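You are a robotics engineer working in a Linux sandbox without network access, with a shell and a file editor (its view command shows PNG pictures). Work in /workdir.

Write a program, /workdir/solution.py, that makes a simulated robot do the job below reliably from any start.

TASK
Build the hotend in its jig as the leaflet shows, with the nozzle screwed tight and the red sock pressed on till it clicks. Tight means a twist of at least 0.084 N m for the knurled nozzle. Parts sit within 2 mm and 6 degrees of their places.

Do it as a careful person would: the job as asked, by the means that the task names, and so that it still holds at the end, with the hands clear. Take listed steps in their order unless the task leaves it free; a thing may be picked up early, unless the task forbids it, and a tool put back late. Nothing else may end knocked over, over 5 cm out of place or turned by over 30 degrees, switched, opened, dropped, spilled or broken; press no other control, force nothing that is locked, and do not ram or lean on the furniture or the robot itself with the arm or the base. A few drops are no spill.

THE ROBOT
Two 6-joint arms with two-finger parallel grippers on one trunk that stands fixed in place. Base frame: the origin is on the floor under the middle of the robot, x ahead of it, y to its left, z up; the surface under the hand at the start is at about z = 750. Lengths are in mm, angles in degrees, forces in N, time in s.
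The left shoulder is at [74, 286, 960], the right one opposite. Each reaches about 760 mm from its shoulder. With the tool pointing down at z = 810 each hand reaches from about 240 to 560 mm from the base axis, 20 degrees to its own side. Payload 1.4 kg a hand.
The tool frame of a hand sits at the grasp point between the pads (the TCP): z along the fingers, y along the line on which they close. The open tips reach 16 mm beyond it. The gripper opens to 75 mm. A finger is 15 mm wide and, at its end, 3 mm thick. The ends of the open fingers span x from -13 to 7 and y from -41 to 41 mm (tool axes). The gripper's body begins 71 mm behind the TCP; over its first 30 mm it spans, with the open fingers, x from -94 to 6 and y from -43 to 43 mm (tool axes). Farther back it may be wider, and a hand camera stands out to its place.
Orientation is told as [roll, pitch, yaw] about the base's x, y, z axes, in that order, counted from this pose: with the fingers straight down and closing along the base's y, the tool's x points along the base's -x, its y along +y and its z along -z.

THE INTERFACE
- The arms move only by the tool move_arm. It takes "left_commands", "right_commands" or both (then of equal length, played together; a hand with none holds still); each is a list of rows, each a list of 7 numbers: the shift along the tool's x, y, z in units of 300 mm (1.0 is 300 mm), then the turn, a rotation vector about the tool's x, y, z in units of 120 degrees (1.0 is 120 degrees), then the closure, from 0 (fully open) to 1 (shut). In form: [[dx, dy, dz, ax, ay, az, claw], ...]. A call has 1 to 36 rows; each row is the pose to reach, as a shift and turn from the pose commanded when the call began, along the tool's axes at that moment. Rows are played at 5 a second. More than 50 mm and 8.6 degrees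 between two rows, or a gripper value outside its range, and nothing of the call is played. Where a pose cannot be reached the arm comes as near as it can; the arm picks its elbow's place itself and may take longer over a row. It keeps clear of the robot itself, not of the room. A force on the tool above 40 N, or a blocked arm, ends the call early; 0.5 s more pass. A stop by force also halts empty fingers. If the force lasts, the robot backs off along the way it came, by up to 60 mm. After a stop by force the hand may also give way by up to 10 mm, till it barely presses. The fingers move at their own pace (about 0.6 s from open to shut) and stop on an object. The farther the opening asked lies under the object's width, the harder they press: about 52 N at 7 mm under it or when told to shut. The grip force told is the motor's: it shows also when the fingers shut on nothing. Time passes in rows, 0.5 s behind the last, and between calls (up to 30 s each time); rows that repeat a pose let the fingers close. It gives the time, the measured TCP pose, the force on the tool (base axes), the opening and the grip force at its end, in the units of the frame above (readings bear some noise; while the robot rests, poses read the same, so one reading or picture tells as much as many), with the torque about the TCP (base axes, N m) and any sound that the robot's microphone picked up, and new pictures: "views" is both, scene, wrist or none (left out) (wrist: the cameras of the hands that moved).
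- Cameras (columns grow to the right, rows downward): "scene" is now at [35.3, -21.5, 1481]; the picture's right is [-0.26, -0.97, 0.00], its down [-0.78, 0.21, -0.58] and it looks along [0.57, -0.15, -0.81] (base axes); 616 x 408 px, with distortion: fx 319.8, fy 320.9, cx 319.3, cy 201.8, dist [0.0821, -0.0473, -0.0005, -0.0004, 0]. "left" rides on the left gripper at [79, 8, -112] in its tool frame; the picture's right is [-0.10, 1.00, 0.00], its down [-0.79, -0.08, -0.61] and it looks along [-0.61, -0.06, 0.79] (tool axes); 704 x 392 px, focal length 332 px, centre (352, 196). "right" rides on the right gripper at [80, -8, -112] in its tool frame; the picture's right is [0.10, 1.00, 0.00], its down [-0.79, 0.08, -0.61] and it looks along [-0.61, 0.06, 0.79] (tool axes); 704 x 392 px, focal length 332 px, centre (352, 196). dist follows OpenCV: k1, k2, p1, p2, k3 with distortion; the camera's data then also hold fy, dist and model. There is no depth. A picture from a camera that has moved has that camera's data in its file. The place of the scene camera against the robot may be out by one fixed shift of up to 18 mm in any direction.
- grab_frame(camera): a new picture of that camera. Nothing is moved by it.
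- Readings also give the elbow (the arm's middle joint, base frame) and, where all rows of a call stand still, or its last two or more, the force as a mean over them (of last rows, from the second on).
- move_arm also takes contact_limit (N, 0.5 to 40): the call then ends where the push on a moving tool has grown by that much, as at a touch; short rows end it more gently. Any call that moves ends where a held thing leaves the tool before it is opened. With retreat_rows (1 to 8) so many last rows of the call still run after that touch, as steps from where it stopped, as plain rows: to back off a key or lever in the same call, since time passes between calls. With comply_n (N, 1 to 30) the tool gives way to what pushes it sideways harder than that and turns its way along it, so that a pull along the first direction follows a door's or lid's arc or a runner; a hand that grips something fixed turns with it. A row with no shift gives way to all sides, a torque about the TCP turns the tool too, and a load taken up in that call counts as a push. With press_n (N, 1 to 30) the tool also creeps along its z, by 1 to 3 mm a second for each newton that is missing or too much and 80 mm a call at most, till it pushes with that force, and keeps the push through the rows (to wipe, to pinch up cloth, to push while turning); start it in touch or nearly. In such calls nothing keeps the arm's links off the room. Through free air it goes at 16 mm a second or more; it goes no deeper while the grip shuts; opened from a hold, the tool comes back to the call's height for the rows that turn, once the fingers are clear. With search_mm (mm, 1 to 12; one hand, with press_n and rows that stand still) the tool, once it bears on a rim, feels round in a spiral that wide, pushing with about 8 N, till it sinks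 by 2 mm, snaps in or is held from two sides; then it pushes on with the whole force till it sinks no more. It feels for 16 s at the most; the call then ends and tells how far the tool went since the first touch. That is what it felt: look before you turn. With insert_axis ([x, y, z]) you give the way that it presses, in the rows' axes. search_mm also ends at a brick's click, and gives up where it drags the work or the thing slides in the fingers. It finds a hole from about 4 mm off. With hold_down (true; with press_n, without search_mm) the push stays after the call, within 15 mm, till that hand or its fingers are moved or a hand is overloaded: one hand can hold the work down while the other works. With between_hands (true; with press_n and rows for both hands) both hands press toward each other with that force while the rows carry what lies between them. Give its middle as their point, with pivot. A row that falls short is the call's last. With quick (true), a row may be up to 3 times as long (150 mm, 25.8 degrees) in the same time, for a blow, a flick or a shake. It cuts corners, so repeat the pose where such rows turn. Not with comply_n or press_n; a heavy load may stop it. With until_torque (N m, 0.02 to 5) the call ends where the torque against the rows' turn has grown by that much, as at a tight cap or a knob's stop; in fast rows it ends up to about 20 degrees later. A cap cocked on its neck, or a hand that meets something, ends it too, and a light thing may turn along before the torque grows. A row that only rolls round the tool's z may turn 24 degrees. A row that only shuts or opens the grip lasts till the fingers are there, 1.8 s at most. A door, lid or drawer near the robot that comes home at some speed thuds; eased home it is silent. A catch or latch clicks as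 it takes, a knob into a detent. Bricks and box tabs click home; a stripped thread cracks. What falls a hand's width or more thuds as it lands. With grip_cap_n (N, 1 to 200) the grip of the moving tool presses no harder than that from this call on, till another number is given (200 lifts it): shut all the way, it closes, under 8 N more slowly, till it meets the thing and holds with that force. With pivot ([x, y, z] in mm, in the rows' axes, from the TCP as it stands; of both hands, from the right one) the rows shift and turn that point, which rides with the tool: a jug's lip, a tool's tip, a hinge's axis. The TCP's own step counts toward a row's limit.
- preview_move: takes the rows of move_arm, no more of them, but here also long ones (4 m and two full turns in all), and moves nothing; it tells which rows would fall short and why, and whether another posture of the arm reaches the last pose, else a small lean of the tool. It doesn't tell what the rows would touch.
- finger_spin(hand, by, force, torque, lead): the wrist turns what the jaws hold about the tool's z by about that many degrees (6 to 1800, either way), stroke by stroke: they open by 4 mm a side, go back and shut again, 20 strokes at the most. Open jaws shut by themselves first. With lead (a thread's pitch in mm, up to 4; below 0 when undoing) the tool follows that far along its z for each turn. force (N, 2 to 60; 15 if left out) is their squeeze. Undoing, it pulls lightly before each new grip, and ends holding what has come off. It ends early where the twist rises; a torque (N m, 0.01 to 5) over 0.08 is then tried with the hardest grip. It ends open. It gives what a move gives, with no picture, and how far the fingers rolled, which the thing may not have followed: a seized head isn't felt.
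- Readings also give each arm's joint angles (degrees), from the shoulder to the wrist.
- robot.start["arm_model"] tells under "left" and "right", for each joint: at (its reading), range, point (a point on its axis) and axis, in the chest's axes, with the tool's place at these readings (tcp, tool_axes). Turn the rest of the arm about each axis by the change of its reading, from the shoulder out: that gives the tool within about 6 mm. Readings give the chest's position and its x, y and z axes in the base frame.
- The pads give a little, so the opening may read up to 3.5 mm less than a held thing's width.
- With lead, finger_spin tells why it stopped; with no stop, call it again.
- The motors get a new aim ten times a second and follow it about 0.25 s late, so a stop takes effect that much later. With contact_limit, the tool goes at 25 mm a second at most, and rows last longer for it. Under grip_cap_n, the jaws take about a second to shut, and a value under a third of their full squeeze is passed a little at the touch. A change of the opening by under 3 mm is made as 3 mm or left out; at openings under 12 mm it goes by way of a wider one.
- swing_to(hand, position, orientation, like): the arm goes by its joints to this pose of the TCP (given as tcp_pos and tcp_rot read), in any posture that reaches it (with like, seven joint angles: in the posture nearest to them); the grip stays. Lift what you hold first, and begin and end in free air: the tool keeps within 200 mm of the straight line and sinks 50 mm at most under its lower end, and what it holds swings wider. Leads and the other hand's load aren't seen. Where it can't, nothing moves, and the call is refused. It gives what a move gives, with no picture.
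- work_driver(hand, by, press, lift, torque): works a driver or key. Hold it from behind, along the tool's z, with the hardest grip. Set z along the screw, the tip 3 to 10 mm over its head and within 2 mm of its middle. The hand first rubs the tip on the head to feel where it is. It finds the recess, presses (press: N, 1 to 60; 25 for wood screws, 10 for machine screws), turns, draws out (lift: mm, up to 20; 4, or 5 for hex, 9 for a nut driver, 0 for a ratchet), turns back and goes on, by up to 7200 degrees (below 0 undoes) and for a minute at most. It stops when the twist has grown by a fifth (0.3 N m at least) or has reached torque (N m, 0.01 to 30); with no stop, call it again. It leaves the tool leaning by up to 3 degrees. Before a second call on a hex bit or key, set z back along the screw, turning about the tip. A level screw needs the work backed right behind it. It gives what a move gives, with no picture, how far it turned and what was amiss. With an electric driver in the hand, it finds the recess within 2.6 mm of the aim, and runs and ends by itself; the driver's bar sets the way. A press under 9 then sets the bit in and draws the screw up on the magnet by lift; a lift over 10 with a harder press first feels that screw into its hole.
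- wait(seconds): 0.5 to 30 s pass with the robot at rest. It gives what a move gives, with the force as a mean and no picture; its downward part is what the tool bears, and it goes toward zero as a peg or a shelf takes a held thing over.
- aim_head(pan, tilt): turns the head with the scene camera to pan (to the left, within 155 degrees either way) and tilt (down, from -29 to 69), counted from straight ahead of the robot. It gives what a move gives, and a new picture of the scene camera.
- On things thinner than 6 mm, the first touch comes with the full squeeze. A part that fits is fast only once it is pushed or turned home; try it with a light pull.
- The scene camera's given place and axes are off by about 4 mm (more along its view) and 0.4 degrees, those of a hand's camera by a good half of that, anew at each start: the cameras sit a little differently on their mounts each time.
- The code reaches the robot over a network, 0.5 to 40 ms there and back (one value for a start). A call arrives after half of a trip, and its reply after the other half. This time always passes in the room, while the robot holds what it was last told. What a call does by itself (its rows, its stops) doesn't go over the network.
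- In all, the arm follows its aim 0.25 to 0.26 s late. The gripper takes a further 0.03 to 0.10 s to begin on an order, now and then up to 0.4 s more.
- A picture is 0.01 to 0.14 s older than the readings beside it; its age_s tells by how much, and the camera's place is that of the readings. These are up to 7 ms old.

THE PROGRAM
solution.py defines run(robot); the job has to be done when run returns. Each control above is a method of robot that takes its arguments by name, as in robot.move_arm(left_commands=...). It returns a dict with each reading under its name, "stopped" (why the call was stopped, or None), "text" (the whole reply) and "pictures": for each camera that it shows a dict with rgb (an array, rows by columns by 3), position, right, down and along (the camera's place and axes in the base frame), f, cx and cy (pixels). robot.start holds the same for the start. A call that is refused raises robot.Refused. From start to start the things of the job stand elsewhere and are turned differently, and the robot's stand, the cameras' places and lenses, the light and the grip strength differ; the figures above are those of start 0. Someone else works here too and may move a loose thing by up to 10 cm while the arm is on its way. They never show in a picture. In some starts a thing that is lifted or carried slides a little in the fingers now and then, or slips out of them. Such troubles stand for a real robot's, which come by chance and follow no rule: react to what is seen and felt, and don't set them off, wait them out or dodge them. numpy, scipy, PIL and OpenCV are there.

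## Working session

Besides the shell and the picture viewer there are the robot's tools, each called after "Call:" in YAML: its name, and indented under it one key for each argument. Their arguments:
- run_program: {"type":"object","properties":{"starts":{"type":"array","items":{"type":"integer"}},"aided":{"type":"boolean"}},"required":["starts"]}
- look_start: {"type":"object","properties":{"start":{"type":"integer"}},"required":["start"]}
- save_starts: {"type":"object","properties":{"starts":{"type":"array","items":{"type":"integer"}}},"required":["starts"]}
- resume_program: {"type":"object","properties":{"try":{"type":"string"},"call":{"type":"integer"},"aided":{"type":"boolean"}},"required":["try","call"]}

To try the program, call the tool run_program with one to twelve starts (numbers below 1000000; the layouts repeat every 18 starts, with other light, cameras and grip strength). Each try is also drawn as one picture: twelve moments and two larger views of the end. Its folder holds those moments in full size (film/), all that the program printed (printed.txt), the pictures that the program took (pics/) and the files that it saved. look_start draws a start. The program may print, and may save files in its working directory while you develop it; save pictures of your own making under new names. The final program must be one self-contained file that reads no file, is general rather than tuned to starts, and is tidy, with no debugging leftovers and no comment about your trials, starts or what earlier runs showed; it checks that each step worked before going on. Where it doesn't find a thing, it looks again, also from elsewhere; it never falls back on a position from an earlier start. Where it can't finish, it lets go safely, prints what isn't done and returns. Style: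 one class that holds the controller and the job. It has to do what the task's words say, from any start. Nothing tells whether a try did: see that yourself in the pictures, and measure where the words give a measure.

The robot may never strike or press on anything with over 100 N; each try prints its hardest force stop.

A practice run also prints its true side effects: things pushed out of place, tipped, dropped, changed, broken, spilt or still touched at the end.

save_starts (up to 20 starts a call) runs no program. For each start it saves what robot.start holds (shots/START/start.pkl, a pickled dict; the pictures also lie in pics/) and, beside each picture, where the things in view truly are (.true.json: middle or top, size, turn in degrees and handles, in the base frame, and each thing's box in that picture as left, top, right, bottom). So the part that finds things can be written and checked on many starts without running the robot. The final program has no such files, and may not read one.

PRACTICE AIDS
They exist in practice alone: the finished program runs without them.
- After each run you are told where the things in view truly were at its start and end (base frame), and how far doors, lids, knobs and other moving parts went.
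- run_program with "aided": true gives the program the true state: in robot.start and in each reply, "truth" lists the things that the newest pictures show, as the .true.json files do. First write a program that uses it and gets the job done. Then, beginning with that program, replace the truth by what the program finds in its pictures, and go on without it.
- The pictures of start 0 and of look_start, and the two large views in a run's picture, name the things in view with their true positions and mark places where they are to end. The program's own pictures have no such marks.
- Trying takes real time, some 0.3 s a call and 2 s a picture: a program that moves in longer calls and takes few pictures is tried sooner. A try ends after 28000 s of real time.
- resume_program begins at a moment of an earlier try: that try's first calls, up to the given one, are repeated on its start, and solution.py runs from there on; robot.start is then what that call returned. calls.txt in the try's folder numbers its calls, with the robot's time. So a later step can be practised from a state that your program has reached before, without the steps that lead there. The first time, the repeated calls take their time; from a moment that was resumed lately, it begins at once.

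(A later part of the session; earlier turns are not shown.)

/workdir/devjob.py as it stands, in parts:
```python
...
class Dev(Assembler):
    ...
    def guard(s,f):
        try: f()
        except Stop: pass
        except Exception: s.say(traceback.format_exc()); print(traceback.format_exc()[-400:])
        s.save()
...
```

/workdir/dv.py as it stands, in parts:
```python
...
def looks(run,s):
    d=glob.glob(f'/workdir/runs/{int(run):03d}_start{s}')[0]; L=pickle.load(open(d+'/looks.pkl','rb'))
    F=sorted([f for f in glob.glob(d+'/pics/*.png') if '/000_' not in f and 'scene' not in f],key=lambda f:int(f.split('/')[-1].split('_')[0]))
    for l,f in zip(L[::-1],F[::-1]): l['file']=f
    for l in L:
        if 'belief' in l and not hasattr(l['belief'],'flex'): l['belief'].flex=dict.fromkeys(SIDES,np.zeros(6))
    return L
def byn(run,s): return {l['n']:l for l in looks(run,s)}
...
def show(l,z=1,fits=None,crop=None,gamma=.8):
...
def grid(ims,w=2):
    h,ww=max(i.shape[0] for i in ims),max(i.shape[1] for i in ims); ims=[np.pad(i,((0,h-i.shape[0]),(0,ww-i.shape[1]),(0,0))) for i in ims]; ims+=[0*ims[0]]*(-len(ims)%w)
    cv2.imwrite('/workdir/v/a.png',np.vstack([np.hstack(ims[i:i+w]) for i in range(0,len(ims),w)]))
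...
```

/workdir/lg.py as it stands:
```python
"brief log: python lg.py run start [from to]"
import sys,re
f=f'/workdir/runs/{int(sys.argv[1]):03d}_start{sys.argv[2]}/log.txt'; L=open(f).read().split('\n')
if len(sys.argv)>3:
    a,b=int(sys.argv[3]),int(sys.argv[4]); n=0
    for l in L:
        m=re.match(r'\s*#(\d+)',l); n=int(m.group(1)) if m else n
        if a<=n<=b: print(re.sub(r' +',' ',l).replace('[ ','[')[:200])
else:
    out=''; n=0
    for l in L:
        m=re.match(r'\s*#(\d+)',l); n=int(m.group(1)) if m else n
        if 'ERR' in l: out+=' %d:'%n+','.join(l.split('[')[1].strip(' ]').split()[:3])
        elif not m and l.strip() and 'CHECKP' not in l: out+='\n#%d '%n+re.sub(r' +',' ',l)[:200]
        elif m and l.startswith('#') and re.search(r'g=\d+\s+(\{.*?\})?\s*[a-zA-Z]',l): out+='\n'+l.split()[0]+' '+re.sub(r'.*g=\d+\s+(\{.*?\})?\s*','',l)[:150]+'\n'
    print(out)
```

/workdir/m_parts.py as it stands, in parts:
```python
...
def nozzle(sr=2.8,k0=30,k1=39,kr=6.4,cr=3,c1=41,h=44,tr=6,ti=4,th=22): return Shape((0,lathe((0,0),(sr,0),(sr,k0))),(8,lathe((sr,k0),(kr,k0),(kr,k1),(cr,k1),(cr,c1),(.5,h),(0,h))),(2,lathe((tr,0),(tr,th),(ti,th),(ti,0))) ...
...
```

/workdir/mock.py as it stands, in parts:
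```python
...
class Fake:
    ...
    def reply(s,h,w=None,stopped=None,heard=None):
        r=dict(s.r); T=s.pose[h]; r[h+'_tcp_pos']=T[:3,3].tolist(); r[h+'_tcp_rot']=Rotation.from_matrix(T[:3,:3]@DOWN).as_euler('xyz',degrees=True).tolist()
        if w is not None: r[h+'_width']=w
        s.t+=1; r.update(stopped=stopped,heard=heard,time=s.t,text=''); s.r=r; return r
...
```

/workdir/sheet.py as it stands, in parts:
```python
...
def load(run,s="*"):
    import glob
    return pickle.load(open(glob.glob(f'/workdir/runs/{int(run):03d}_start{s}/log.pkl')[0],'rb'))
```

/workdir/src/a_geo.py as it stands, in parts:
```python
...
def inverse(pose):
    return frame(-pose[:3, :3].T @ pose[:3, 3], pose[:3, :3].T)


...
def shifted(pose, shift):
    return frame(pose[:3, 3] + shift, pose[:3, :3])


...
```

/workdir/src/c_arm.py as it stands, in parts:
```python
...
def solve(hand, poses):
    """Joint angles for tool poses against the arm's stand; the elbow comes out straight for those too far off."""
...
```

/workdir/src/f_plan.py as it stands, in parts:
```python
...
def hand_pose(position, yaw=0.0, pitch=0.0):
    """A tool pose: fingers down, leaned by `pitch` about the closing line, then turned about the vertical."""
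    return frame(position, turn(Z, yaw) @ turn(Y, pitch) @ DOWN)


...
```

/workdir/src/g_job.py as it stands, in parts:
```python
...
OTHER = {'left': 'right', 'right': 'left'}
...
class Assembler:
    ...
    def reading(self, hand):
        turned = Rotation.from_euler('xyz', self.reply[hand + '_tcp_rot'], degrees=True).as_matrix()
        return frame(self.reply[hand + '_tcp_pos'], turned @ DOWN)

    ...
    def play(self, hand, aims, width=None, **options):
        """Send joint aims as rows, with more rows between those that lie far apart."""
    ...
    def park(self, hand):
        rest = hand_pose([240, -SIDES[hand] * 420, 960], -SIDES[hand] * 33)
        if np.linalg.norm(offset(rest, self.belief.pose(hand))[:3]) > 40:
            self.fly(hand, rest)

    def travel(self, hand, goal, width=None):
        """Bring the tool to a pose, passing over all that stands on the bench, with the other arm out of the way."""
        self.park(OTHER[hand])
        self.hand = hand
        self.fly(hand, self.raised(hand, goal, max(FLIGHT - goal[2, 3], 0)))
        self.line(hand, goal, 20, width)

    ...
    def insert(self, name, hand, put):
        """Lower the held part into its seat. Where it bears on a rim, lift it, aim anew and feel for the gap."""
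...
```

View /workdir/v/a.png

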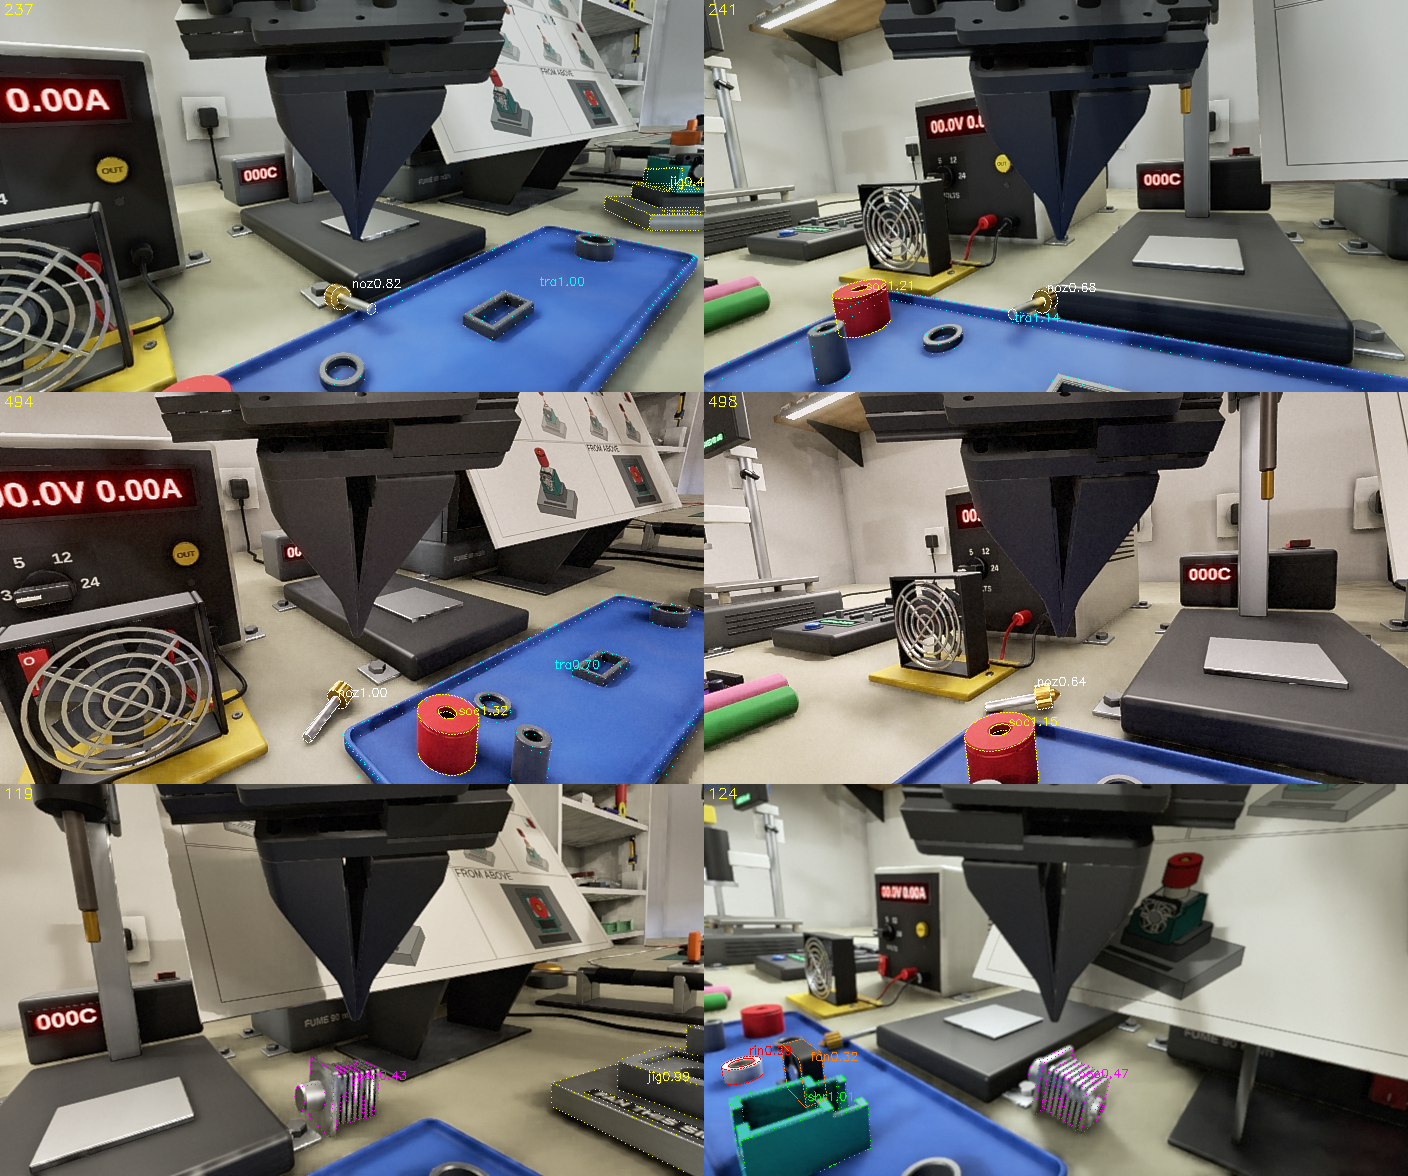

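```bash
cd /workdir; python3 - <<'E'
from dv import *
import json
for s in (36,37,38,40,42,44,45,46,48,49,50,51):
    L=looks(31,s); last={}; out=[]
    for l in L:
        for k,v in l['truth'].items():
            c=np.array(v['centre'])
            if k in('tray','jig') and k in last and np.linalg.norm(c-last[k])>2.5: out.append(f"#{l['n']} {k} {c-last[k]}")
            last[k]=c
    print(s,out)
for s in range(18):
    T={}
    for f in glob.glob(f'shots/{s}/pics/*.true.json'):
        for t in json.load(open(f))['things']: T[t['name']]=t
    c=np.array(T['hotend tray']['centre'])*[1,1,0]
    print(s,c[:2],'jig',np.array(T['hotend jig']['centre'][:2])-c[:2],*[f"{k} {np.array(T[k]['centre'])-c}" for k in('leaflet','test fan','pasted board') if k in T], T.get('leaflet',{}).get('yaw'))
E
grep -n "tray" runs/031_start42/log.txt | awk 'NR%3==1' | cut -c1-130 | head -24
```

```text
36 []
37 ['#270 tray [ 0. -4.  0.]']
38 []
40 ['#200 tray [-1.  3.  0.]', '#364 tray [3. 0. 0.]', '#404 tray [ 2. -2. 10.]', '#409 tray [  8.   2. -10.]']
42 ['#200 tray [  3. -47.   0.]', '#205 tray [-3. -5.  0.]', '#472 tray [-2. -3.  0.]']
44 []
45 []
46 ['#306 tray [ 4. -4.  0.]']
48 []
49 ['#199 tray [ 3. -2.  0.]']
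50 []
51 []
0 [531. -50.] jig [ -14. -298.] leaflet [ 145. -265.  919.] test fan [ 88. 190. 792.] pasted board [ -6. 350. 756.] -90.0
1 [534. -52.] jig [ -23. -259.] leaflet [ 142. -263.  919.] pasted board [ -9. 352. 756.] -90.0
2 [479.  55.] jig [ -34. -248.] leaflet [ 147. -270.  919.] pasted board [ -4. 345. 756.] -90.0
3 [479.   5.] jig [   7. -227.] leaflet [ 147. -270.  919.] pasted board [ -4. 345. 756.] -90.0
4 [529. -45.] jig [  -3. -232.] leaflet [ 147. -270.  919.] pasted board [ -4. 345. 756.] -90.0
5 [432. -49.] jig [   6. -225.] leaflet [ 144. -266.  919.] pasted board [ -7. 349. 756.] -90.0
6 [429. 105.] jig [ -48. -279.] leaflet [ 147. -270.  919.] test fan [ 90. 185. 792.] -90.0
7 [529.   5.] jig [ -44. -270.] leaflet [ 147. -270.  919.] pasted board [ -4. 345. 756.] -90.0
8 [529.   5.] jig [   6. -289.] leaflet [ 147. -270.  919.] pasted board [ -4. 345. 756.] -90.0
9 [479. 155.] jig [  14. -248.] leaflet [ 147. -270.  919.] pasted board [ -4. 345. 756.] -90.0
10 [529.  55.] jig [ -26. -266.] leaflet [ 147. -270.  919.] test fan [ 90. 185. 792.] pasted board [ -4. 345. 756.] -90.0
11 [479. 105.] jig [  -1. -245.] leaflet [ 147. -270.  919.] pasted board [ -4. 345. 756.] -90.0
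12 [479. 155.] jig [   2. -292.] leaflet [ 147. -270.  919.] test fan [ 90. 185. 792.] -90.0
13 [520.  54.] jig [ -38. -271.] leaflet [ 156. -269.  919.] test fan [ 99. 186. 792.] pasted board [  5. 346. 756.] -90.0
14 [429. 155.] jig [ -14. -277.] leaflet [ 147. -270.  919.] test fan [ 90. 185. 792.] -90.0
15 [520.   1.] jig [ -19. -273.] leaflet [ 156. -266.  919.] pasted board [  5. 349. 756.] -90.0
16 [466. -50.] jig [ -36. -295.] leaflet [ 160. -265.  919.] pasted board [  9. 350. 756.] -90.0
17 [529. 155.] jig [ -28. -247.] leaflet [ 147. -270.  919.] pasted board [ -4. 345. 756.] -90.0
8:   #11 SEEK tray 0.22 beat -1.00 5s vs truth [-2.  28.6 -0. ] yaw -92/-90 tilt 0/0
34:   #30 tray 0.92 moved [ 0.9 -1.3 -0.   0.   0.   0.4] vs truth [ 2.6  0.7 -0. ] yaw -92/-90 tilt 0/0
66:   #43 tray 1.03 moved [-0.  -0.1 -0.  -0.  -0.   0.1] vs truth [ 1.9 -3.3 -0.1] yaw -91/-90 tilt 0/0
119:   #78 tray 1.17 moved [ 0.  -0.1  0.  -0.   0.  -0.1] vs truth [-0.6 -6.3 -0.1] yaw -91/-90 tilt 0/0
185:   #117 tray 1.09 moved [ 0.  0. -0. -0.  0.  0.] vs truth [-1.4 -6.8 -0.1] yaw -91/-90 tilt 0/0
218:   #131 tray 1.18 moved [-0.2  0.1  0.   0.   0.   0. ] vs truth [-1.4 -6.7 -0. ] yaw -91/-90 tilt 0/0
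315:   #190 tray 1.26 moved [ 0.   0.  -0.   0.  -0.  -0.1] vs truth [-1.8 -7.  -0. ] yaw -92/-90 tilt 0/0
451:   #279 tray 0.29 moved [ 0.1 -0.1 -0.   0.   0.   0.1] vs truth [-3.6 44.9 -0. ] yaw -91/-90 tilt 0/0
569:   #359 tray 0.73 moved [-0. -0. -0.  0. -0.  0.] vs truth [-3.6 44.  -0.1] yaw -92/-90 tilt 0/0
592:   #371 tray 0.52 moved [ 0.3  0.3 -0.   0.  -0.   0.1] vs truth [-3.7 33.2 -0.1] yaw -92/-90 tilt 0/0
720:   #454 tray 0.61 moved [ 0.2 -0.8 -0.   0.   0.   0.2] vs truth [-6.4  4.5 -0.1] yaw -92/-90 tilt 0/0
785:   #494 tray 0.70 moved [-3.8 -8.1  0.   0.   0.   0.9] vs truth [-7.3 -3.1 -0.1] yaw -91/-90 tilt 0/0
828:   #526 tray 1.12 moved [-0.7 -0.6 -0.   0.  -0.   0.1] vs truth [-3.6 -3.7 -0.2] yaw -91/-90 tilt 0/0
1066:   #692 tray 1.29 moved [-0.1 -0.4 -0.   0.  -0.   0. ] vs truth [-3.7 -5.8 -0.2] yaw -91/-90 tilt 0/0
```

```bash
cd /workdir; f(){ echo "== $1"; python3 lg.py 31 $1 $2 $3 | grep -v "noseek\| jig \| shroud \| fan " | sed 's/move_ //; s/ypr=//; s/tz=[-0-9.]* //; s/t=[0-9]* //; s/vs truth/T/; s/g=[0-9]*//'| cut -c1-140; }; f 42 184 206; cat runs/031_start42/printed.txt; python3 - <<'E'
from dv import *
L=byn(31,42); N=[n for n in L if 184<n<206]; print(N)
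for n in N: print(n,{k:v['centre'] for k,v in L[n]['truth'].items() if k in L[n]['seen']})
grid([show(L[n]) for n in N[:4]])
E
```

```text
== 42
 #184 tray 1.14 moved [0. 0. 0. -0. 0. 0.] T [-1.8 -7. -0. ] yaw -91/-90 tilt 0/0
 #184 sock 1.17 moved [0.1 0.1 -0. 0.2 -0. -0.4] T [1.1 -6.3 -0.3] yaw -1/-21 tilt 0/0
 #184 core 1.09 moved [0. -0. 0. -0. 0. 0.] T [0.7 -7. 0.4] yaw -1/-90 tilt 1/0
 #184 nozzle 0.42 moved [0. 0. -0. -0. -0.2 -0. ] T [1.1 -7.7 -0.7] yaw 115/-63 tilt 98/98
 #184 ring 1.40 moved [-0. 0. -0. 0.2 -0. 0.2] T [-0.5 -6.4 -0.2] yaw -1/-90 tilt 3/0
PLAN ring right [4.4 1. 0.4 0. ] w18+12 [169. 13. -1.] [-42. 10. 0.] 0s
#185 l [394.4 123.6 880.9] [30. -20. -1.] F=[0 2 -3] w=0.0  
#186 swing l [243.8 422.6 959.5] [33. -1. 1.] F=[4 1 1] w=0.0  
#187 swing r [379.1 -264.9 954.5] [67. 3. -6.] F=[-2 -2 0] w=40.5  
#188 swing r [400.5 131.7 883. ] [168. 12. -2.] F=[-5 -9 -1] w=40.5  
#189 r [404.8 136.7 827.8] [168. 13. -1.] F=[1 1 1] w=31.3  
 #190 tray 1.26 moved [0. 0. -0. 0. -0. -0.1] T [-1.8 -7. -0. ] yaw -92/-90 tilt 0/0
 #190 ring 1.48 moved [-0.1 0.3 0.1 0.1 0.6 0.5] T [-0.5 -6.2 -0.1] yaw -1/-90 tilt 2/0
#191 r [412.4 143.3 788.5] [169. 12. -1.] F=[-7 -11 1] w=31.3  
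#192 r [413.9 147. 794.8] [169. 12. -2.] F=[-6 -13 1] w=31.3  
#193 r [409.3 139.8 783.3] [169. 12. 0.] F=[1 2 2] w=31.3  
 #194 tray 1.29 moved [-0.4 0.2 0. 0. 0. 0. ] T [-2.2 -6.5 -0. ] yaw -91/-90 tilt 0/0
 #194 ring 1.61 moved [-1.7 1.3 0.6 -0.3 4.4 0.1] T [-1.9 -4.9 0.4] yaw -1/-90 tilt 2/0
#195 r [407.4 143.9 771.8] [170. 9. 1.] F=[-4 -4 10] w=31.5  
#196 r [406.6 143.5 769. ] [170. 8. 1.] F=[-5 -4 13] w=31.5  
#197 r [407.8 146.6 767.8] [170. 8. 0.] F=[-4 1 18] w=31.7  
#198 r [406.8 140.2 763.3] [170. 9. 2.] F=[-3 2 18] w=17.0  {'grip_cap_n': 20} 
#199 r [413. 109. 772.5] [169. 9. 7.] F=[1 2 0] w=17.0  
 #200 ring 1.69 moved [1. -0.9 -7. 1.3 1.6 -0. ] T [0.7 3.7 1.5] yaw 167/-94 tilt 8/6
STEP ring held #200
PLAN ring right [6.8 0. 3.8 0. ] w18+12 [169. 9. 7.] [148. 13. 1.] 1s
#201 r [400.9 95.7 879.3] [168. 10. 6.] F=[-1 -3 -2] w=17.0  
#202 swing r [379.2 -27.8 897.7] [159. 11. 4.] F=[3 8 0] w=17.0  
#203 swing r [373.5 -181.2 878.6] [149. 13. 1.] F=[2 4 0] w=17.0  
#204 r [372.9 -183.9 860.1] [148. 13. 1.] F=[0 1 2] w=17.0  
 #205 cooler 0.73 moved [-0.1 0.1 0. -0. 0. -0.1] T [-9.8 -7.7 -0.6] yaw -122/-120 tilt 0/0
 #205 ring 0.75 moved [-0. 0.1 -0.1 -0.3 -0.5 0. ] T [-9.6 -7.2 2.7] yaw 148/-113 tilt 1/3
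#206 r [371.3 -183.6 832.6] [149. 12. 1.] F=[-2 0 1] w=17.0  
calls 741 real 3759 cpu 407 setbacks 3 left []
[190, 194, 200, 205]
190 {'jig': [381.0, -174.0, 772.0], 'cooler': [388.0, -178.0, 790.0], 'shroud': [382.0, -174.0, 795.0], 'fan': [371.0, -168.0, 799.0], 'ring': [413.0, 150.0, 759.0], 'core': [447.0, 185.0, 762.0], 'nozzle': [483.0, 196.0, 759.0], 'sock': [441.0, 227.0, 765.0], 'tray': [429.0, 105.0, 763.0]}
194 {'jig': [381.0, -174.0, 772.0], 'cooler': [388.0, -178.0, 790.0], 'shroud': [382.0, -174.0, 795.0], 'fan': [371.0, -168.0, 799.0], 'ring': [413.0, 150.0, 759.0], 'core': [447.0, 185.0, 762.0], 'nozzle': [483.0, 196.0, 759.0], 'sock': [441.0, 227.0, 765.0], 'tray': [429.0, 105.0, 763.0]}
200 {'jig': [381.0, -174.0, 772.0], 'cooler': [388.0, -178.0, 790.0], 'shroud': [382.0, -174.0, 795.0], 'fan': [371.0, -168.0, 799.0], 'ring': [416.0, 103.0, 760.0], 'core': [451.0, 139.0, 762.0], 'nozzle': [496.0, 203.0, 756.0], 'sock': [445.0, 182.0, 765.0], 'tray': [432.0, 58.0, 763.0]}
205 {'jig': [381.0, -174.0, 772.0], 'cooler': [388.0, -178.0, 790.0], 'shroud': [382.0, -174.0, 795.0], 'fan': [371.0, -168.0, 799.0], 'ring': [387.0, -180.0, 847.0], 'core': [447.0, 133.0, 762.0], 'nozzle': [496.0, 203.0, 756.0], 'sock': [440.0, 176.0, 765.0], 'tray': [429.0, 53.0, 763.0]}
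```

View /workdir/v/a.png

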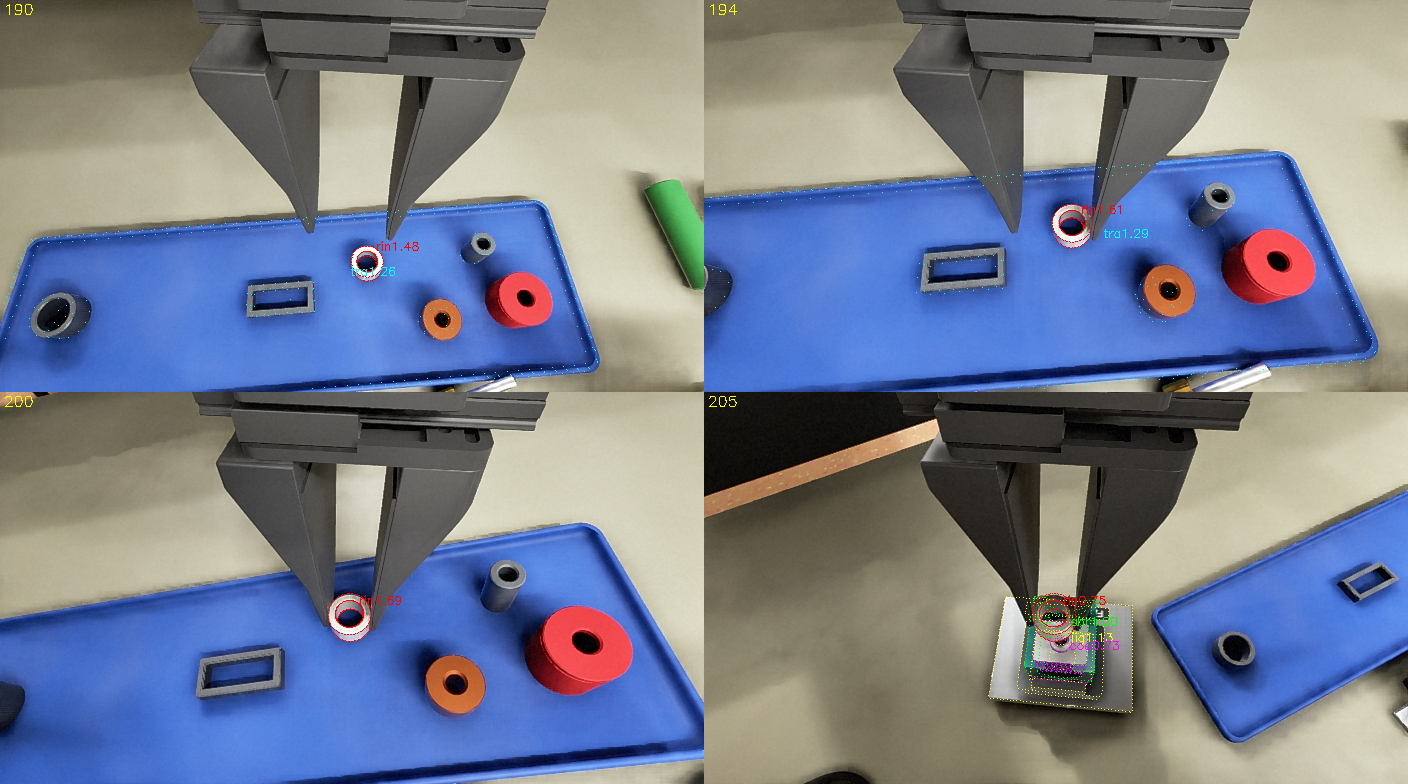

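```bash
cd /workdir
cp solution.py sol_dev.py; cat > solution.py <<'E'
import sys; sys.path.insert(0,'/workdir')
from devjob import *
def run(robot):
    j=Dev(robot); rec=[]; rng=np.random.default_rng(1)
    def go(h,goal,tag,n=1):
        q0=j.belief.joints[h].copy(); a0=j.aim[h].copy(); want=solve(h,inverse(j.stands[h])@goal); way=want-q0
        aim=np.where(np.abs(way)>0.07*DEGREE,np.where(way>0,want+LAG_UP,want-LAG_DOWN),a0); aim=np.clip(aim,*JOINT_RANGE)
        j.play(h,list(np.linspace(a0,aim,n+1)[1:])+[aim],30)
        rec.append(dict(h=h,tag=tag,q0=q0,a0=a0,want=want,aim=aim,q=j.belief.joints[h].copy(),raw=j.reply[h+'_joint angles'],text=j.reply['text'],goal=goal,got=j.reading(h)))
    def main():
        for h,sg in (('right',1),('left',-1)):
            j.park(OTHER[h])
            P=[((380,-185),-20,-5),((430,60),50,-30),((412,143),169,12),((470,-60),0,-25)] if sg>0 else [((380,-185),-20,-5),((400,180),60,-35)]
            for k,((x,y),yaw,pitch) in enumerate(P):
                base=hand_pose([x,y*sg,850],yaw*sg,pitch); j.travel(h,shifted(base,Z*40),30)
                for i in range(26):
                    if i%5==0: go(h,shifted(base,Z*18),(k,'up'),3)
                    elif i%5==1: go(h,base,(k,'down'),3)
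                    else: go(h,shifted(j.reading(h),rng.normal(size=3)*1.8),(k,'fine'))
    j.guard(main); pickle.dump(rec,open('rec.pkl','wb'))
E
```

```text
(no output)
```

Call:
run_program:
  starts: [42,49,36]
  aided: true

```text
start 42: the program ran to its end; ended at 199 s after 174 calls; force stops 0; side effects: none; picture: runs/032_start42/film.png
truly, at the start (base frame, mm): hotend jig middle [381.0, -174.0, 772.0], turned -120.0 degrees; finned cooler middle [370.0, -29.0, 774.0], turned -63.0 degrees; fan shroud middle [429.0, 43.0, 767.0], turned -90.0 degrees; small fan middle [429.0, 100.0, 769.0], turned -90.0 degrees; insulator ring middle [413.0, 150.0, 759.0], turned -90.0 degrees; heater core middle [447.0, 185.0, 762.0], turned -90.0 degrees; knurled nozzle middle [483.0, 196.0, 759.0], turned -59.0 degrees; silicone sock middle [412.0, 237.0, 765.0], turned -26.0 degrees; hotend tray middle [429.0, 105.0, 763.0], turned -90.0 degrees; leaflet middle [576.0, -165.0, 919.0], turned -90.0 degrees; insert press knob middle [616.0, 80.0, 980.0], slid to -0.0 (shut 0.0, open 75.0); test fan middle [519.0, 290.0, 792.0], turned to 0.0 degrees (shut 0.0, open 360.0); battery cell middle [410.0, 340.0, 759.0], turned 0.0 degrees; bench power supply output button middle [605.0, 248.0, 835.0], slid to -0.0 (shut 0.0, open 3.0); battery cell middle [420.0, 375.0, 759.0], turned 0.0 degrees; soldering iron cord middle [506.0, -328.0, 756.0]
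truly, at the end (base frame, mm): hotend jig middle [381.0, -174.0, 772.0], turned -120.0 degrees; finned cooler middle [370.0, -29.0, 774.0], turned -63.0 degrees; fan shroud middle [434.0, 46.0, 767.0], turned -90.0 degrees; small fan middle [434.0, 103.0, 769.0], turned -90.0 degrees; insulator ring middle [418.0, 153.0, 759.0], turned -90.0 degrees; heater core middle [452.0, 188.0, 762.0], turned -90.0 degrees; knurled nozzle middle [515.0, 217.0, 756.0], turned 107.0 degrees; silicone sock middle [417.0, 240.0, 765.0], turned -26.0 degrees; leaflet middle [576.0, -165.0, 919.0], turned -90.0 degrees; soldering iron cord middle [506.0, -328.0, 756.0]; soldering iron middle [525.0, -390.0, 789.0], turned -90.0 degrees; iron rest middle [500.0, -390.0, 774.0], turned -90.0 degrees; hotend tray middle [434.0, 108.0, 763.0], turned -90.0 degrees; soldering station power switch middle [657.0, -372.0, 818.0], turned to -7.0 degrees (shut -7.0, open 7.0); red lead middle [283.0, -670.0, 752.0]; red plug middle [374.0, -653.0, 755.0], turned 1.0 degrees
truly, parts that move: insert press knob slides from 0 (shut) to 75 (open) mm: -0 at the start, -0 to -0 on the way, -0 at the end; test fan turns from 0 (shut) to 360 (open) degrees: 0 at the start, 0 to 0 on the way, 0 at the end; bench power supply output button slides from 0 (shut) to 3 (open) mm: -0 at the start, -0 to -0 on the way, -0 at the end; cell charger test button slides from 0 (shut) to 3 (open) mm: -0 at the start, -0 to -0 on the way, -0 at the end; bench power supply volts dial turns from 0 (shut) to 180 (open) degrees: 0 at the start, 0 to 0 on the way, 0 at the end; heat insert press power switch turns from -7 (shut) to 7 (open) degrees: -7 at the start, -7 to -7 on the way, -7 at the end; bench power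 supply power switch turns from -7 (shut) to 7 (open) degrees: -7 at the start, -7 to -7 on the way, -7 at the end; soldering station power switch turns from -7 (shut) to 7 (open) degrees: -7 at the start, -7 to -7 on the way, -7 at the end
calls 174 real 313 cpu 2 setbacks 0 left ['cooler', 'shroud', 'fan', 'ring', 'core', 'nozzle', 'screw', 'sock', 'press']

start 49: the program ran to its end; ended at 193 s after 174 calls; force stops 0; side effects: none; picture: runs/032_start49/film.png
truly, at the start (base frame, mm): hotend jig middle [482.0, -217.0, 772.0], turned 166.0 degrees; finned cooler middle [518.0, -71.0, 779.0], turned -91.0 degrees; fan shroud middle [519.0, -8.0, 767.0], turned -91.0 degrees; small fan middle [520.0, 49.0, 769.0], turned -91.0 degrees; insulator ring middle [504.0, 100.0, 759.0], turned -91.0 degrees; heater core middle [505.0, 139.0, 762.0], turned -164.0 degrees; knurled nozzle middle [416.0, 179.0, 756.0], turned -10.0 degrees; silicone sock middle [542.0, 229.0, 761.0], turned -15.0 degrees; rough bracket middle [520.0, 520.0, 771.0], turned -90.0 degrees; pasted board middle [525.0, 400.0, 756.0], turned -86.0 degrees; battery cell middle [520.0, 325.0, 759.0], turned 0.0 degrees; battery cell middle [510.0, 290.0, 759.0], turned 0.0 degrees; reflow hot plate start button middle [552.0, 575.0, 778.0], slid to -0.0 (shut 0.0, open 3.0); leaflet middle [676.0, -215.0, 919.0], turned -90.0 degrees; cell charger test button middle [630.0, 440.0, 775.0], slid to -0.0 (shut 0.0, open 3.0); hotend tray middle [520.0, 54.0, 763.0], turned -91.0 degrees
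truly, at the end (base frame, mm): hotend jig middle [482.0, -217.0, 772.0], turned 166.0 degrees; finned cooler middle [518.0, -71.0, 779.0], turned -91.0 degrees; fan shroud middle [519.0, -8.0, 767.0], turned -91.0 degrees; small fan middle [520.0, 49.0, 769.0], turned -91.0 degrees; insulator ring middle [504.0, 100.0, 759.0], turned -91.0 degrees; heater core middle [505.0, 139.0, 762.0], turned -164.0 degrees; knurled nozzle middle [416.0, 179.0, 756.0], turned -10.0 degrees; leaflet middle [676.0, -215.0, 919.0], turned -90.0 degrees; hotend tray middle [520.0, 54.0, 763.0], turned -91.0 degrees; soldering iron cord middle [606.0, -378.0, 756.0]; soldering iron middle [625.0, -440.0, 789.0], turned -90.0 degrees; iron rest middle [600.0, -440.0, 774.0], turned -90.0 degrees; red lead middle [383.0, -720.0, 752.0]; insert press knob middle [716.0, 30.0, 980.0], slid to -0.0 (shut 0.0, open 75.0)
truly, parts that move: reflow hot plate start button slides from 0 (shut) to 3 (open) mm: -0 at the start, -0 to -0 on the way, -0 at the end; cell charger test button slides from 0 (shut) to 3 (open) mm: -0 at the start, -0 to -0 on the way, -0 at the end; test fan turns from 0 (shut) to 360 (open) degrees: 0 at the start, 0 to 0 on the way, 0 at the end; insert press knob slides from 0 (shut) to 75 (open) mm: -0 at the start, -0 to -0 on the way, -0 at the end; bench power supply output button slides from 0 (shut) to 3 (open) mm: -0 at the start, -0 to -0 on the way, -0 at the end; bench power supply volts dial turns from 0 (shut) to 180 (open) degrees: 0 at the start, 0 to 0 on the way, 0 at the end; bench power supply power switch turns from -7 (shut) to 7 (open) degrees: -7 at the start, -7 to -7 on the way, -7 at the end
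calls 174 real 299 cpu 2 setbacks 0 left ['cooler', 'shroud', 'fan', 'ring', 'core', 'nozzle', 'screw', 'sock', 'press']

start 36: the program ran to its end; ended at 195 s after 173 calls; force stops 0; side effects: none; picture: runs/032_start36/film.png
truly, at the start (base frame, mm): hotend jig middle [517.0, -348.0, 772.0], turned -83.0 degrees; finned cooler middle [503.0, -191.0, 778.0], turned -74.0 degrees; fan shroud middle [535.0, -112.0, 767.0], turned -86.0 degrees; small fan middle [531.0, -55.0, 769.0], turned -86.0 degrees; insulator ring middle [512.0, -6.0, 759.0], turned -86.0 degrees; heater core middle [564.0, 15.0, 762.0], turned 80.0 degrees; knurled nozzle middle [506.0, 57.0, 776.0], turned -86.0 degrees; silicone sock middle [538.0, 87.0, 765.0], turned -86.0 degrees; rough bracket middle [520.0, 420.0, 771.0], turned -90.0 degrees; reflow hot plate start button middle [552.0, 475.0, 778.0], slid to -0.0 (shut 0.0, open 3.0); pasted board middle [525.0, 300.0, 756.0], turned -86.0 degrees; battery cell middle [520.0, 225.0, 759.0], turned 0.0 degrees; hotend tray middle [531.0, -50.0, 763.0], turned -86.0 degrees; battery cell middle [510.0, 190.0, 759.0], turned 0.0 degrees; leaflet middle [676.0, -315.0, 919.0], turned -90.0 degrees; cell charger test button middle [630.0, 340.0, 775.0], slid to -0.0 (shut 0.0, open 3.0)
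truly, at the end (base frame, mm): hotend jig middle [517.0, -348.0, 772.0], turned -83.0 degrees; finned cooler middle [503.0, -191.0, 778.0], turned -74.0 degrees; fan shroud middle [535.0, -112.0, 767.0], turned -86.0 degrees; small fan middle [531.0, -55.0, 769.0], turned -86.0 degrees; insulator ring middle [512.0, -6.0, 759.0], turned -86.0 degrees; heater core middle [564.0, 15.0, 762.0], turned 80.0 degrees; knurled nozzle middle [506.0, 57.0, 776.0], turned -86.0 degrees; silicone sock middle [538.0, 87.0, 765.0], turned -86.0 degrees; hotend tray middle [531.0, -50.0, 763.0], turned -86.0 degrees; leaflet middle [676.0, -315.0, 919.0], turned -90.0 degrees; insert press knob middle [716.0, -70.0, 980.0], slid to -0.0 (shut 0.0, open 75.0); test fan middle [619.0, 140.0, 792.0], turned to 0.0 degrees (shut 0.0, open 360.0); soldering iron cord middle [606.0, -478.0, 756.0]; bench power supply output button middle [705.0, 98.0, 835.0], slid to -0.0 (shut 0.0, open 3.0); soldering iron middle [625.0, -540.0, 789.0], turned -90.0 degrees; iron rest middle [600.0, -540.0, 774.0], turned -90.0 degrees
truly, parts that move: reflow hot plate start button slides from 0 (shut) to 3 (open) mm: -0 at the start, -0 to -0 on the way, -0 at the end; cell charger test button slides from 0 (shut) to 3 (open) mm: -0 at the start, -0 to -0 on the way, -0 at the end; insert press knob slides from 0 (shut) to 75 (open) mm: -0 at the start, -0 to -0 on the way, -0 at the end; test fan turns from 0 (shut) to 360 (open) degrees: 0 at the start, 0 to 0 on the way, 0 at the end; bench power supply output button slides from 0 (shut) to 3 (open) mm: -0 at the start, -0 to -0 on the way, -0 at the end; bench power supply volts dial turns from 0 (shut) to 180 (open) degrees: 0 at the start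, 0 to 0 on the way, 0 at the end; bench power supply power switch turns from -7 (shut) to 7 (open) degrees: -7 at the start, -7 to -7 on the way, -7 at the end
calls 173 real 298 cpu 2 setbacks 0 left ['cooler', 'shroud', 'fan', 'ring', 'core', 'nozzle', 'screw', 'sock', 'press']
```

```bash
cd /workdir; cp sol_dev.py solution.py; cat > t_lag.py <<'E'
from dv import *
import re
np.set_printoptions(precision=2,suppress=True,linewidth=220)
for s in (42,49,36):
    R=pickle.load(open(f'runs/032_start{s}/rec.pkl','rb'))
    for h in SIDES:
        for k in range(4):
            r=[x for x in R if x['h']==h and x['tag'][0]==k]
            if not r: continue
            q=np.degrees([x['q'] for x in r]); a=np.degrees([x['aim'] for x in r]); q0=np.degrees([x['q0'] for x in r]); e=a-q; mv=q-q0
            up=[e[mv[:,j]>.15,j] for j in range(5)]; dn=[e[mv[:,j]<-.15,j] for j in range(5)]
            f=lambda v:'%.2f±%.2f'%(v.mean(),v.std()) if len(v) else '    -    '
            err=np.array([(x['got']-x['goal'])[:3,3] for x in r]); fine=np.array([x['tag'][1]=='fine' for x in r]); down=np.array([x['tag'][1]=='down' for x in r])
            print(s,h[0],k,'J3=%3.0f'%q[:,2].mean(),*[f'J{j+1} {f(up[j])} {f(dn[j])}|' for j in (1,2,3)],'fine',np.sqrt((err[fine]**2).mean(0)).round(1),'down',err[down].mean(0).round(1),err[down].std(0).round(1))
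    print(set(re.sub(r'[-\d.]+','#',l) for x in R for l in x['text'].split('\n') if not l.startswith(('left_','right_','time','chest','head'))))
E
python3 t_lag.py
```

```text
42 l 0 J3=104 J2 0.57±0.14 -0.65±0.19| J3 0.42±0.18 -0.68±0.25| J4 0.29±0.31 -0.38±0.19| fine [1.  0.6 1.1] down [-1.2 -0.3 -0.2] [0.4 0.5 0.5]
42 l 1 J3= 56 J2 0.82±0.18 -1.21±0.25| J3 0.22±0.40 -0.51±0.41| J4 0.35±0.25 -0.34±0.38| fine [1.1 1.2 1.9] down [0.2 0.4 2.9] [0.7 0.8 2.9]
42 r 0 J3=104 J2 0.57±0.20 -0.79±0.17| J3 0.36±0.18 -0.47±0.13| J4 0.25±0.11 -0.28±0.12| fine [0.9 0.4 0.8] down [-0.4  0.2 -0.4] [0.4 1.3 0.3]
42 r 1 J3= 80 J2 0.84±0.26 -0.96±0.24| J3 0.40±0.41 -0.40±0.41| J4 0.13±0.33 -0.35±0.27| fine [1.  1.  2.2] down [-0.8  0.8  2. ] [0.7 0.8 0.8]
42 r 2 J3= 24 J2 0.46±1.81 -0.82±0.81| J3 -0.40±1.52 0.81±2.47| J4 6.00±2.86 1.78±2.67| fine [2.9 4.7 8.6] down [ -9.1 -14.  -44. ] [1.8 3.1 1.5]
42 r 3 J3= 84 J2 0.70±0.20 -0.93±0.16| J3 0.38±0.36 -0.45±0.21| J4 0.25±0.26 -0.28±0.29| fine [0.9 0.7 1.4] down [0.4 0.5 1.6] [0.8 0.9 0.6]
{"right joints allow a turn about the tool's z of: [#, #]", "left joints allow a turn about the tool's z of: [#, #]"}
49 l 0 J3=104 J2 0.58±0.14 -0.71±0.26| J3 0.28±0.24 -0.59±0.30| J4 0.21±0.27 -0.23±0.24| fine [0.9 0.5 1.2] down [-0.9  0.5 -1.1] [0.5 0.7 1.3]
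49 l 1 J3= 56 J2 0.66±0.16 -1.12±0.17| J3 0.35±0.39 -0.38±0.37| J4 0.23±0.25 -0.40±0.28| fine [1.  1.3 2.2] down [-0.1  0.1  0.7] [1.  0.8 1.4]
49 r 0 J3=104 J2 0.69±0.14 -0.83±0.13| J3 0.37±0.23 -0.51±0.11| J4 0.24±0.16 -0.29±0.13| fine [0.8 0.6 0.6] down [-0.6  0.1 -0.4] [0.2 0.7 0.3]
49 r 1 J3= 80 J2 0.81±0.20 -1.01±0.23| J3 0.30±0.30 -0.45±0.24| J4 0.19±0.18 -0.25±0.27| fine [1.  0.9 1.6] down [ 0.1 -0.1  1.9] [0.7 0.9 0.8]
49 r 2 J3= 25 J2 0.94±0.75 -0.80±0.77| J3 -0.97±1.38 0.55±1.12| J4 -0.00±0.76 0.15±0.67| fine [3.8 5.7 8.7] down [-19.6 -30.8 -43.1] [0.7 1.3 1. ]
49 r 3 J3= 84 J2 0.67±0.18 -1.04±0.17| J3 0.50±0.30 -0.60±0.23| J4 0.26±0.17 -0.42±0.26| fine [1.  1.  1.4] down [0.1 0.1 1. ] [0.7 0.5 1.2]
{"right joints allow a turn about the tool's z of: [#, #]", "left joints allow a turn about the tool's z of: [#, #]"}
36 l 0 J3=104 J2 0.73±0.20 -0.71±0.18| J3 0.12±0.17 -0.67±0.32| J4 0.25±0.24 -0.12±0.16| fine [1.1 0.8 1.2] down [-1.4 -0.4 -1. ] [0.7 0.4 0.7]
36 l 1 J3= 56 J2 0.61±0.15 -1.13±0.26| J3 0.33±0.32 -0.35±0.35| J4 0.19±0.23 -0.30±0.30| fine [0.8 0.9 1.9] down [-0.5 -0.4  0.6] [1.6 0.8 2.8]
36 r 0 J3=104 J2 0.54±0.16 -0.84±0.14| J3 0.46±0.15 -0.55±0.16| J4 0.35±0.24 -0.39±0.10| fine [0.9 0.5 0.8] down [-0.8  0.2 -0.8] [0.3 0.8 0.9]
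36 r 1 J3= 80 J2 0.79±0.22 -0.92±0.31| J3 0.34±0.35 -0.51±0.40| J4 0.34±0.34 -0.37±0.32| fine [0.7 0.8 1.5] down [-0.8  0.1  1.7] [0.8 1.2 1.1]
36 r 2 J3= 25 J2 1.01±1.00 -0.42±0.77| J3 -0.84±1.88 -0.26±2.09| J4 0.89±1.25 0.54±1.24| fine [3.4 4.7 7.2] down [-21.3 -34.  -47.6] [1.5 3.4 2.9]
36 r 3 J3= 84 J2 0.88±0.17 -1.07±0.15| J3 0.53±0.29 -0.50±0.22| J4 0.25±0.24 -0.44±0.26| fine [1.1 0.9 1.7] down [ 0.  -0.6  1.9] [0.4 0.8 0.5]
{"right joints allow a turn about the tool's z of: [#, #]", "left joints allow a turn about the tool's z of: [#, #]"}
```

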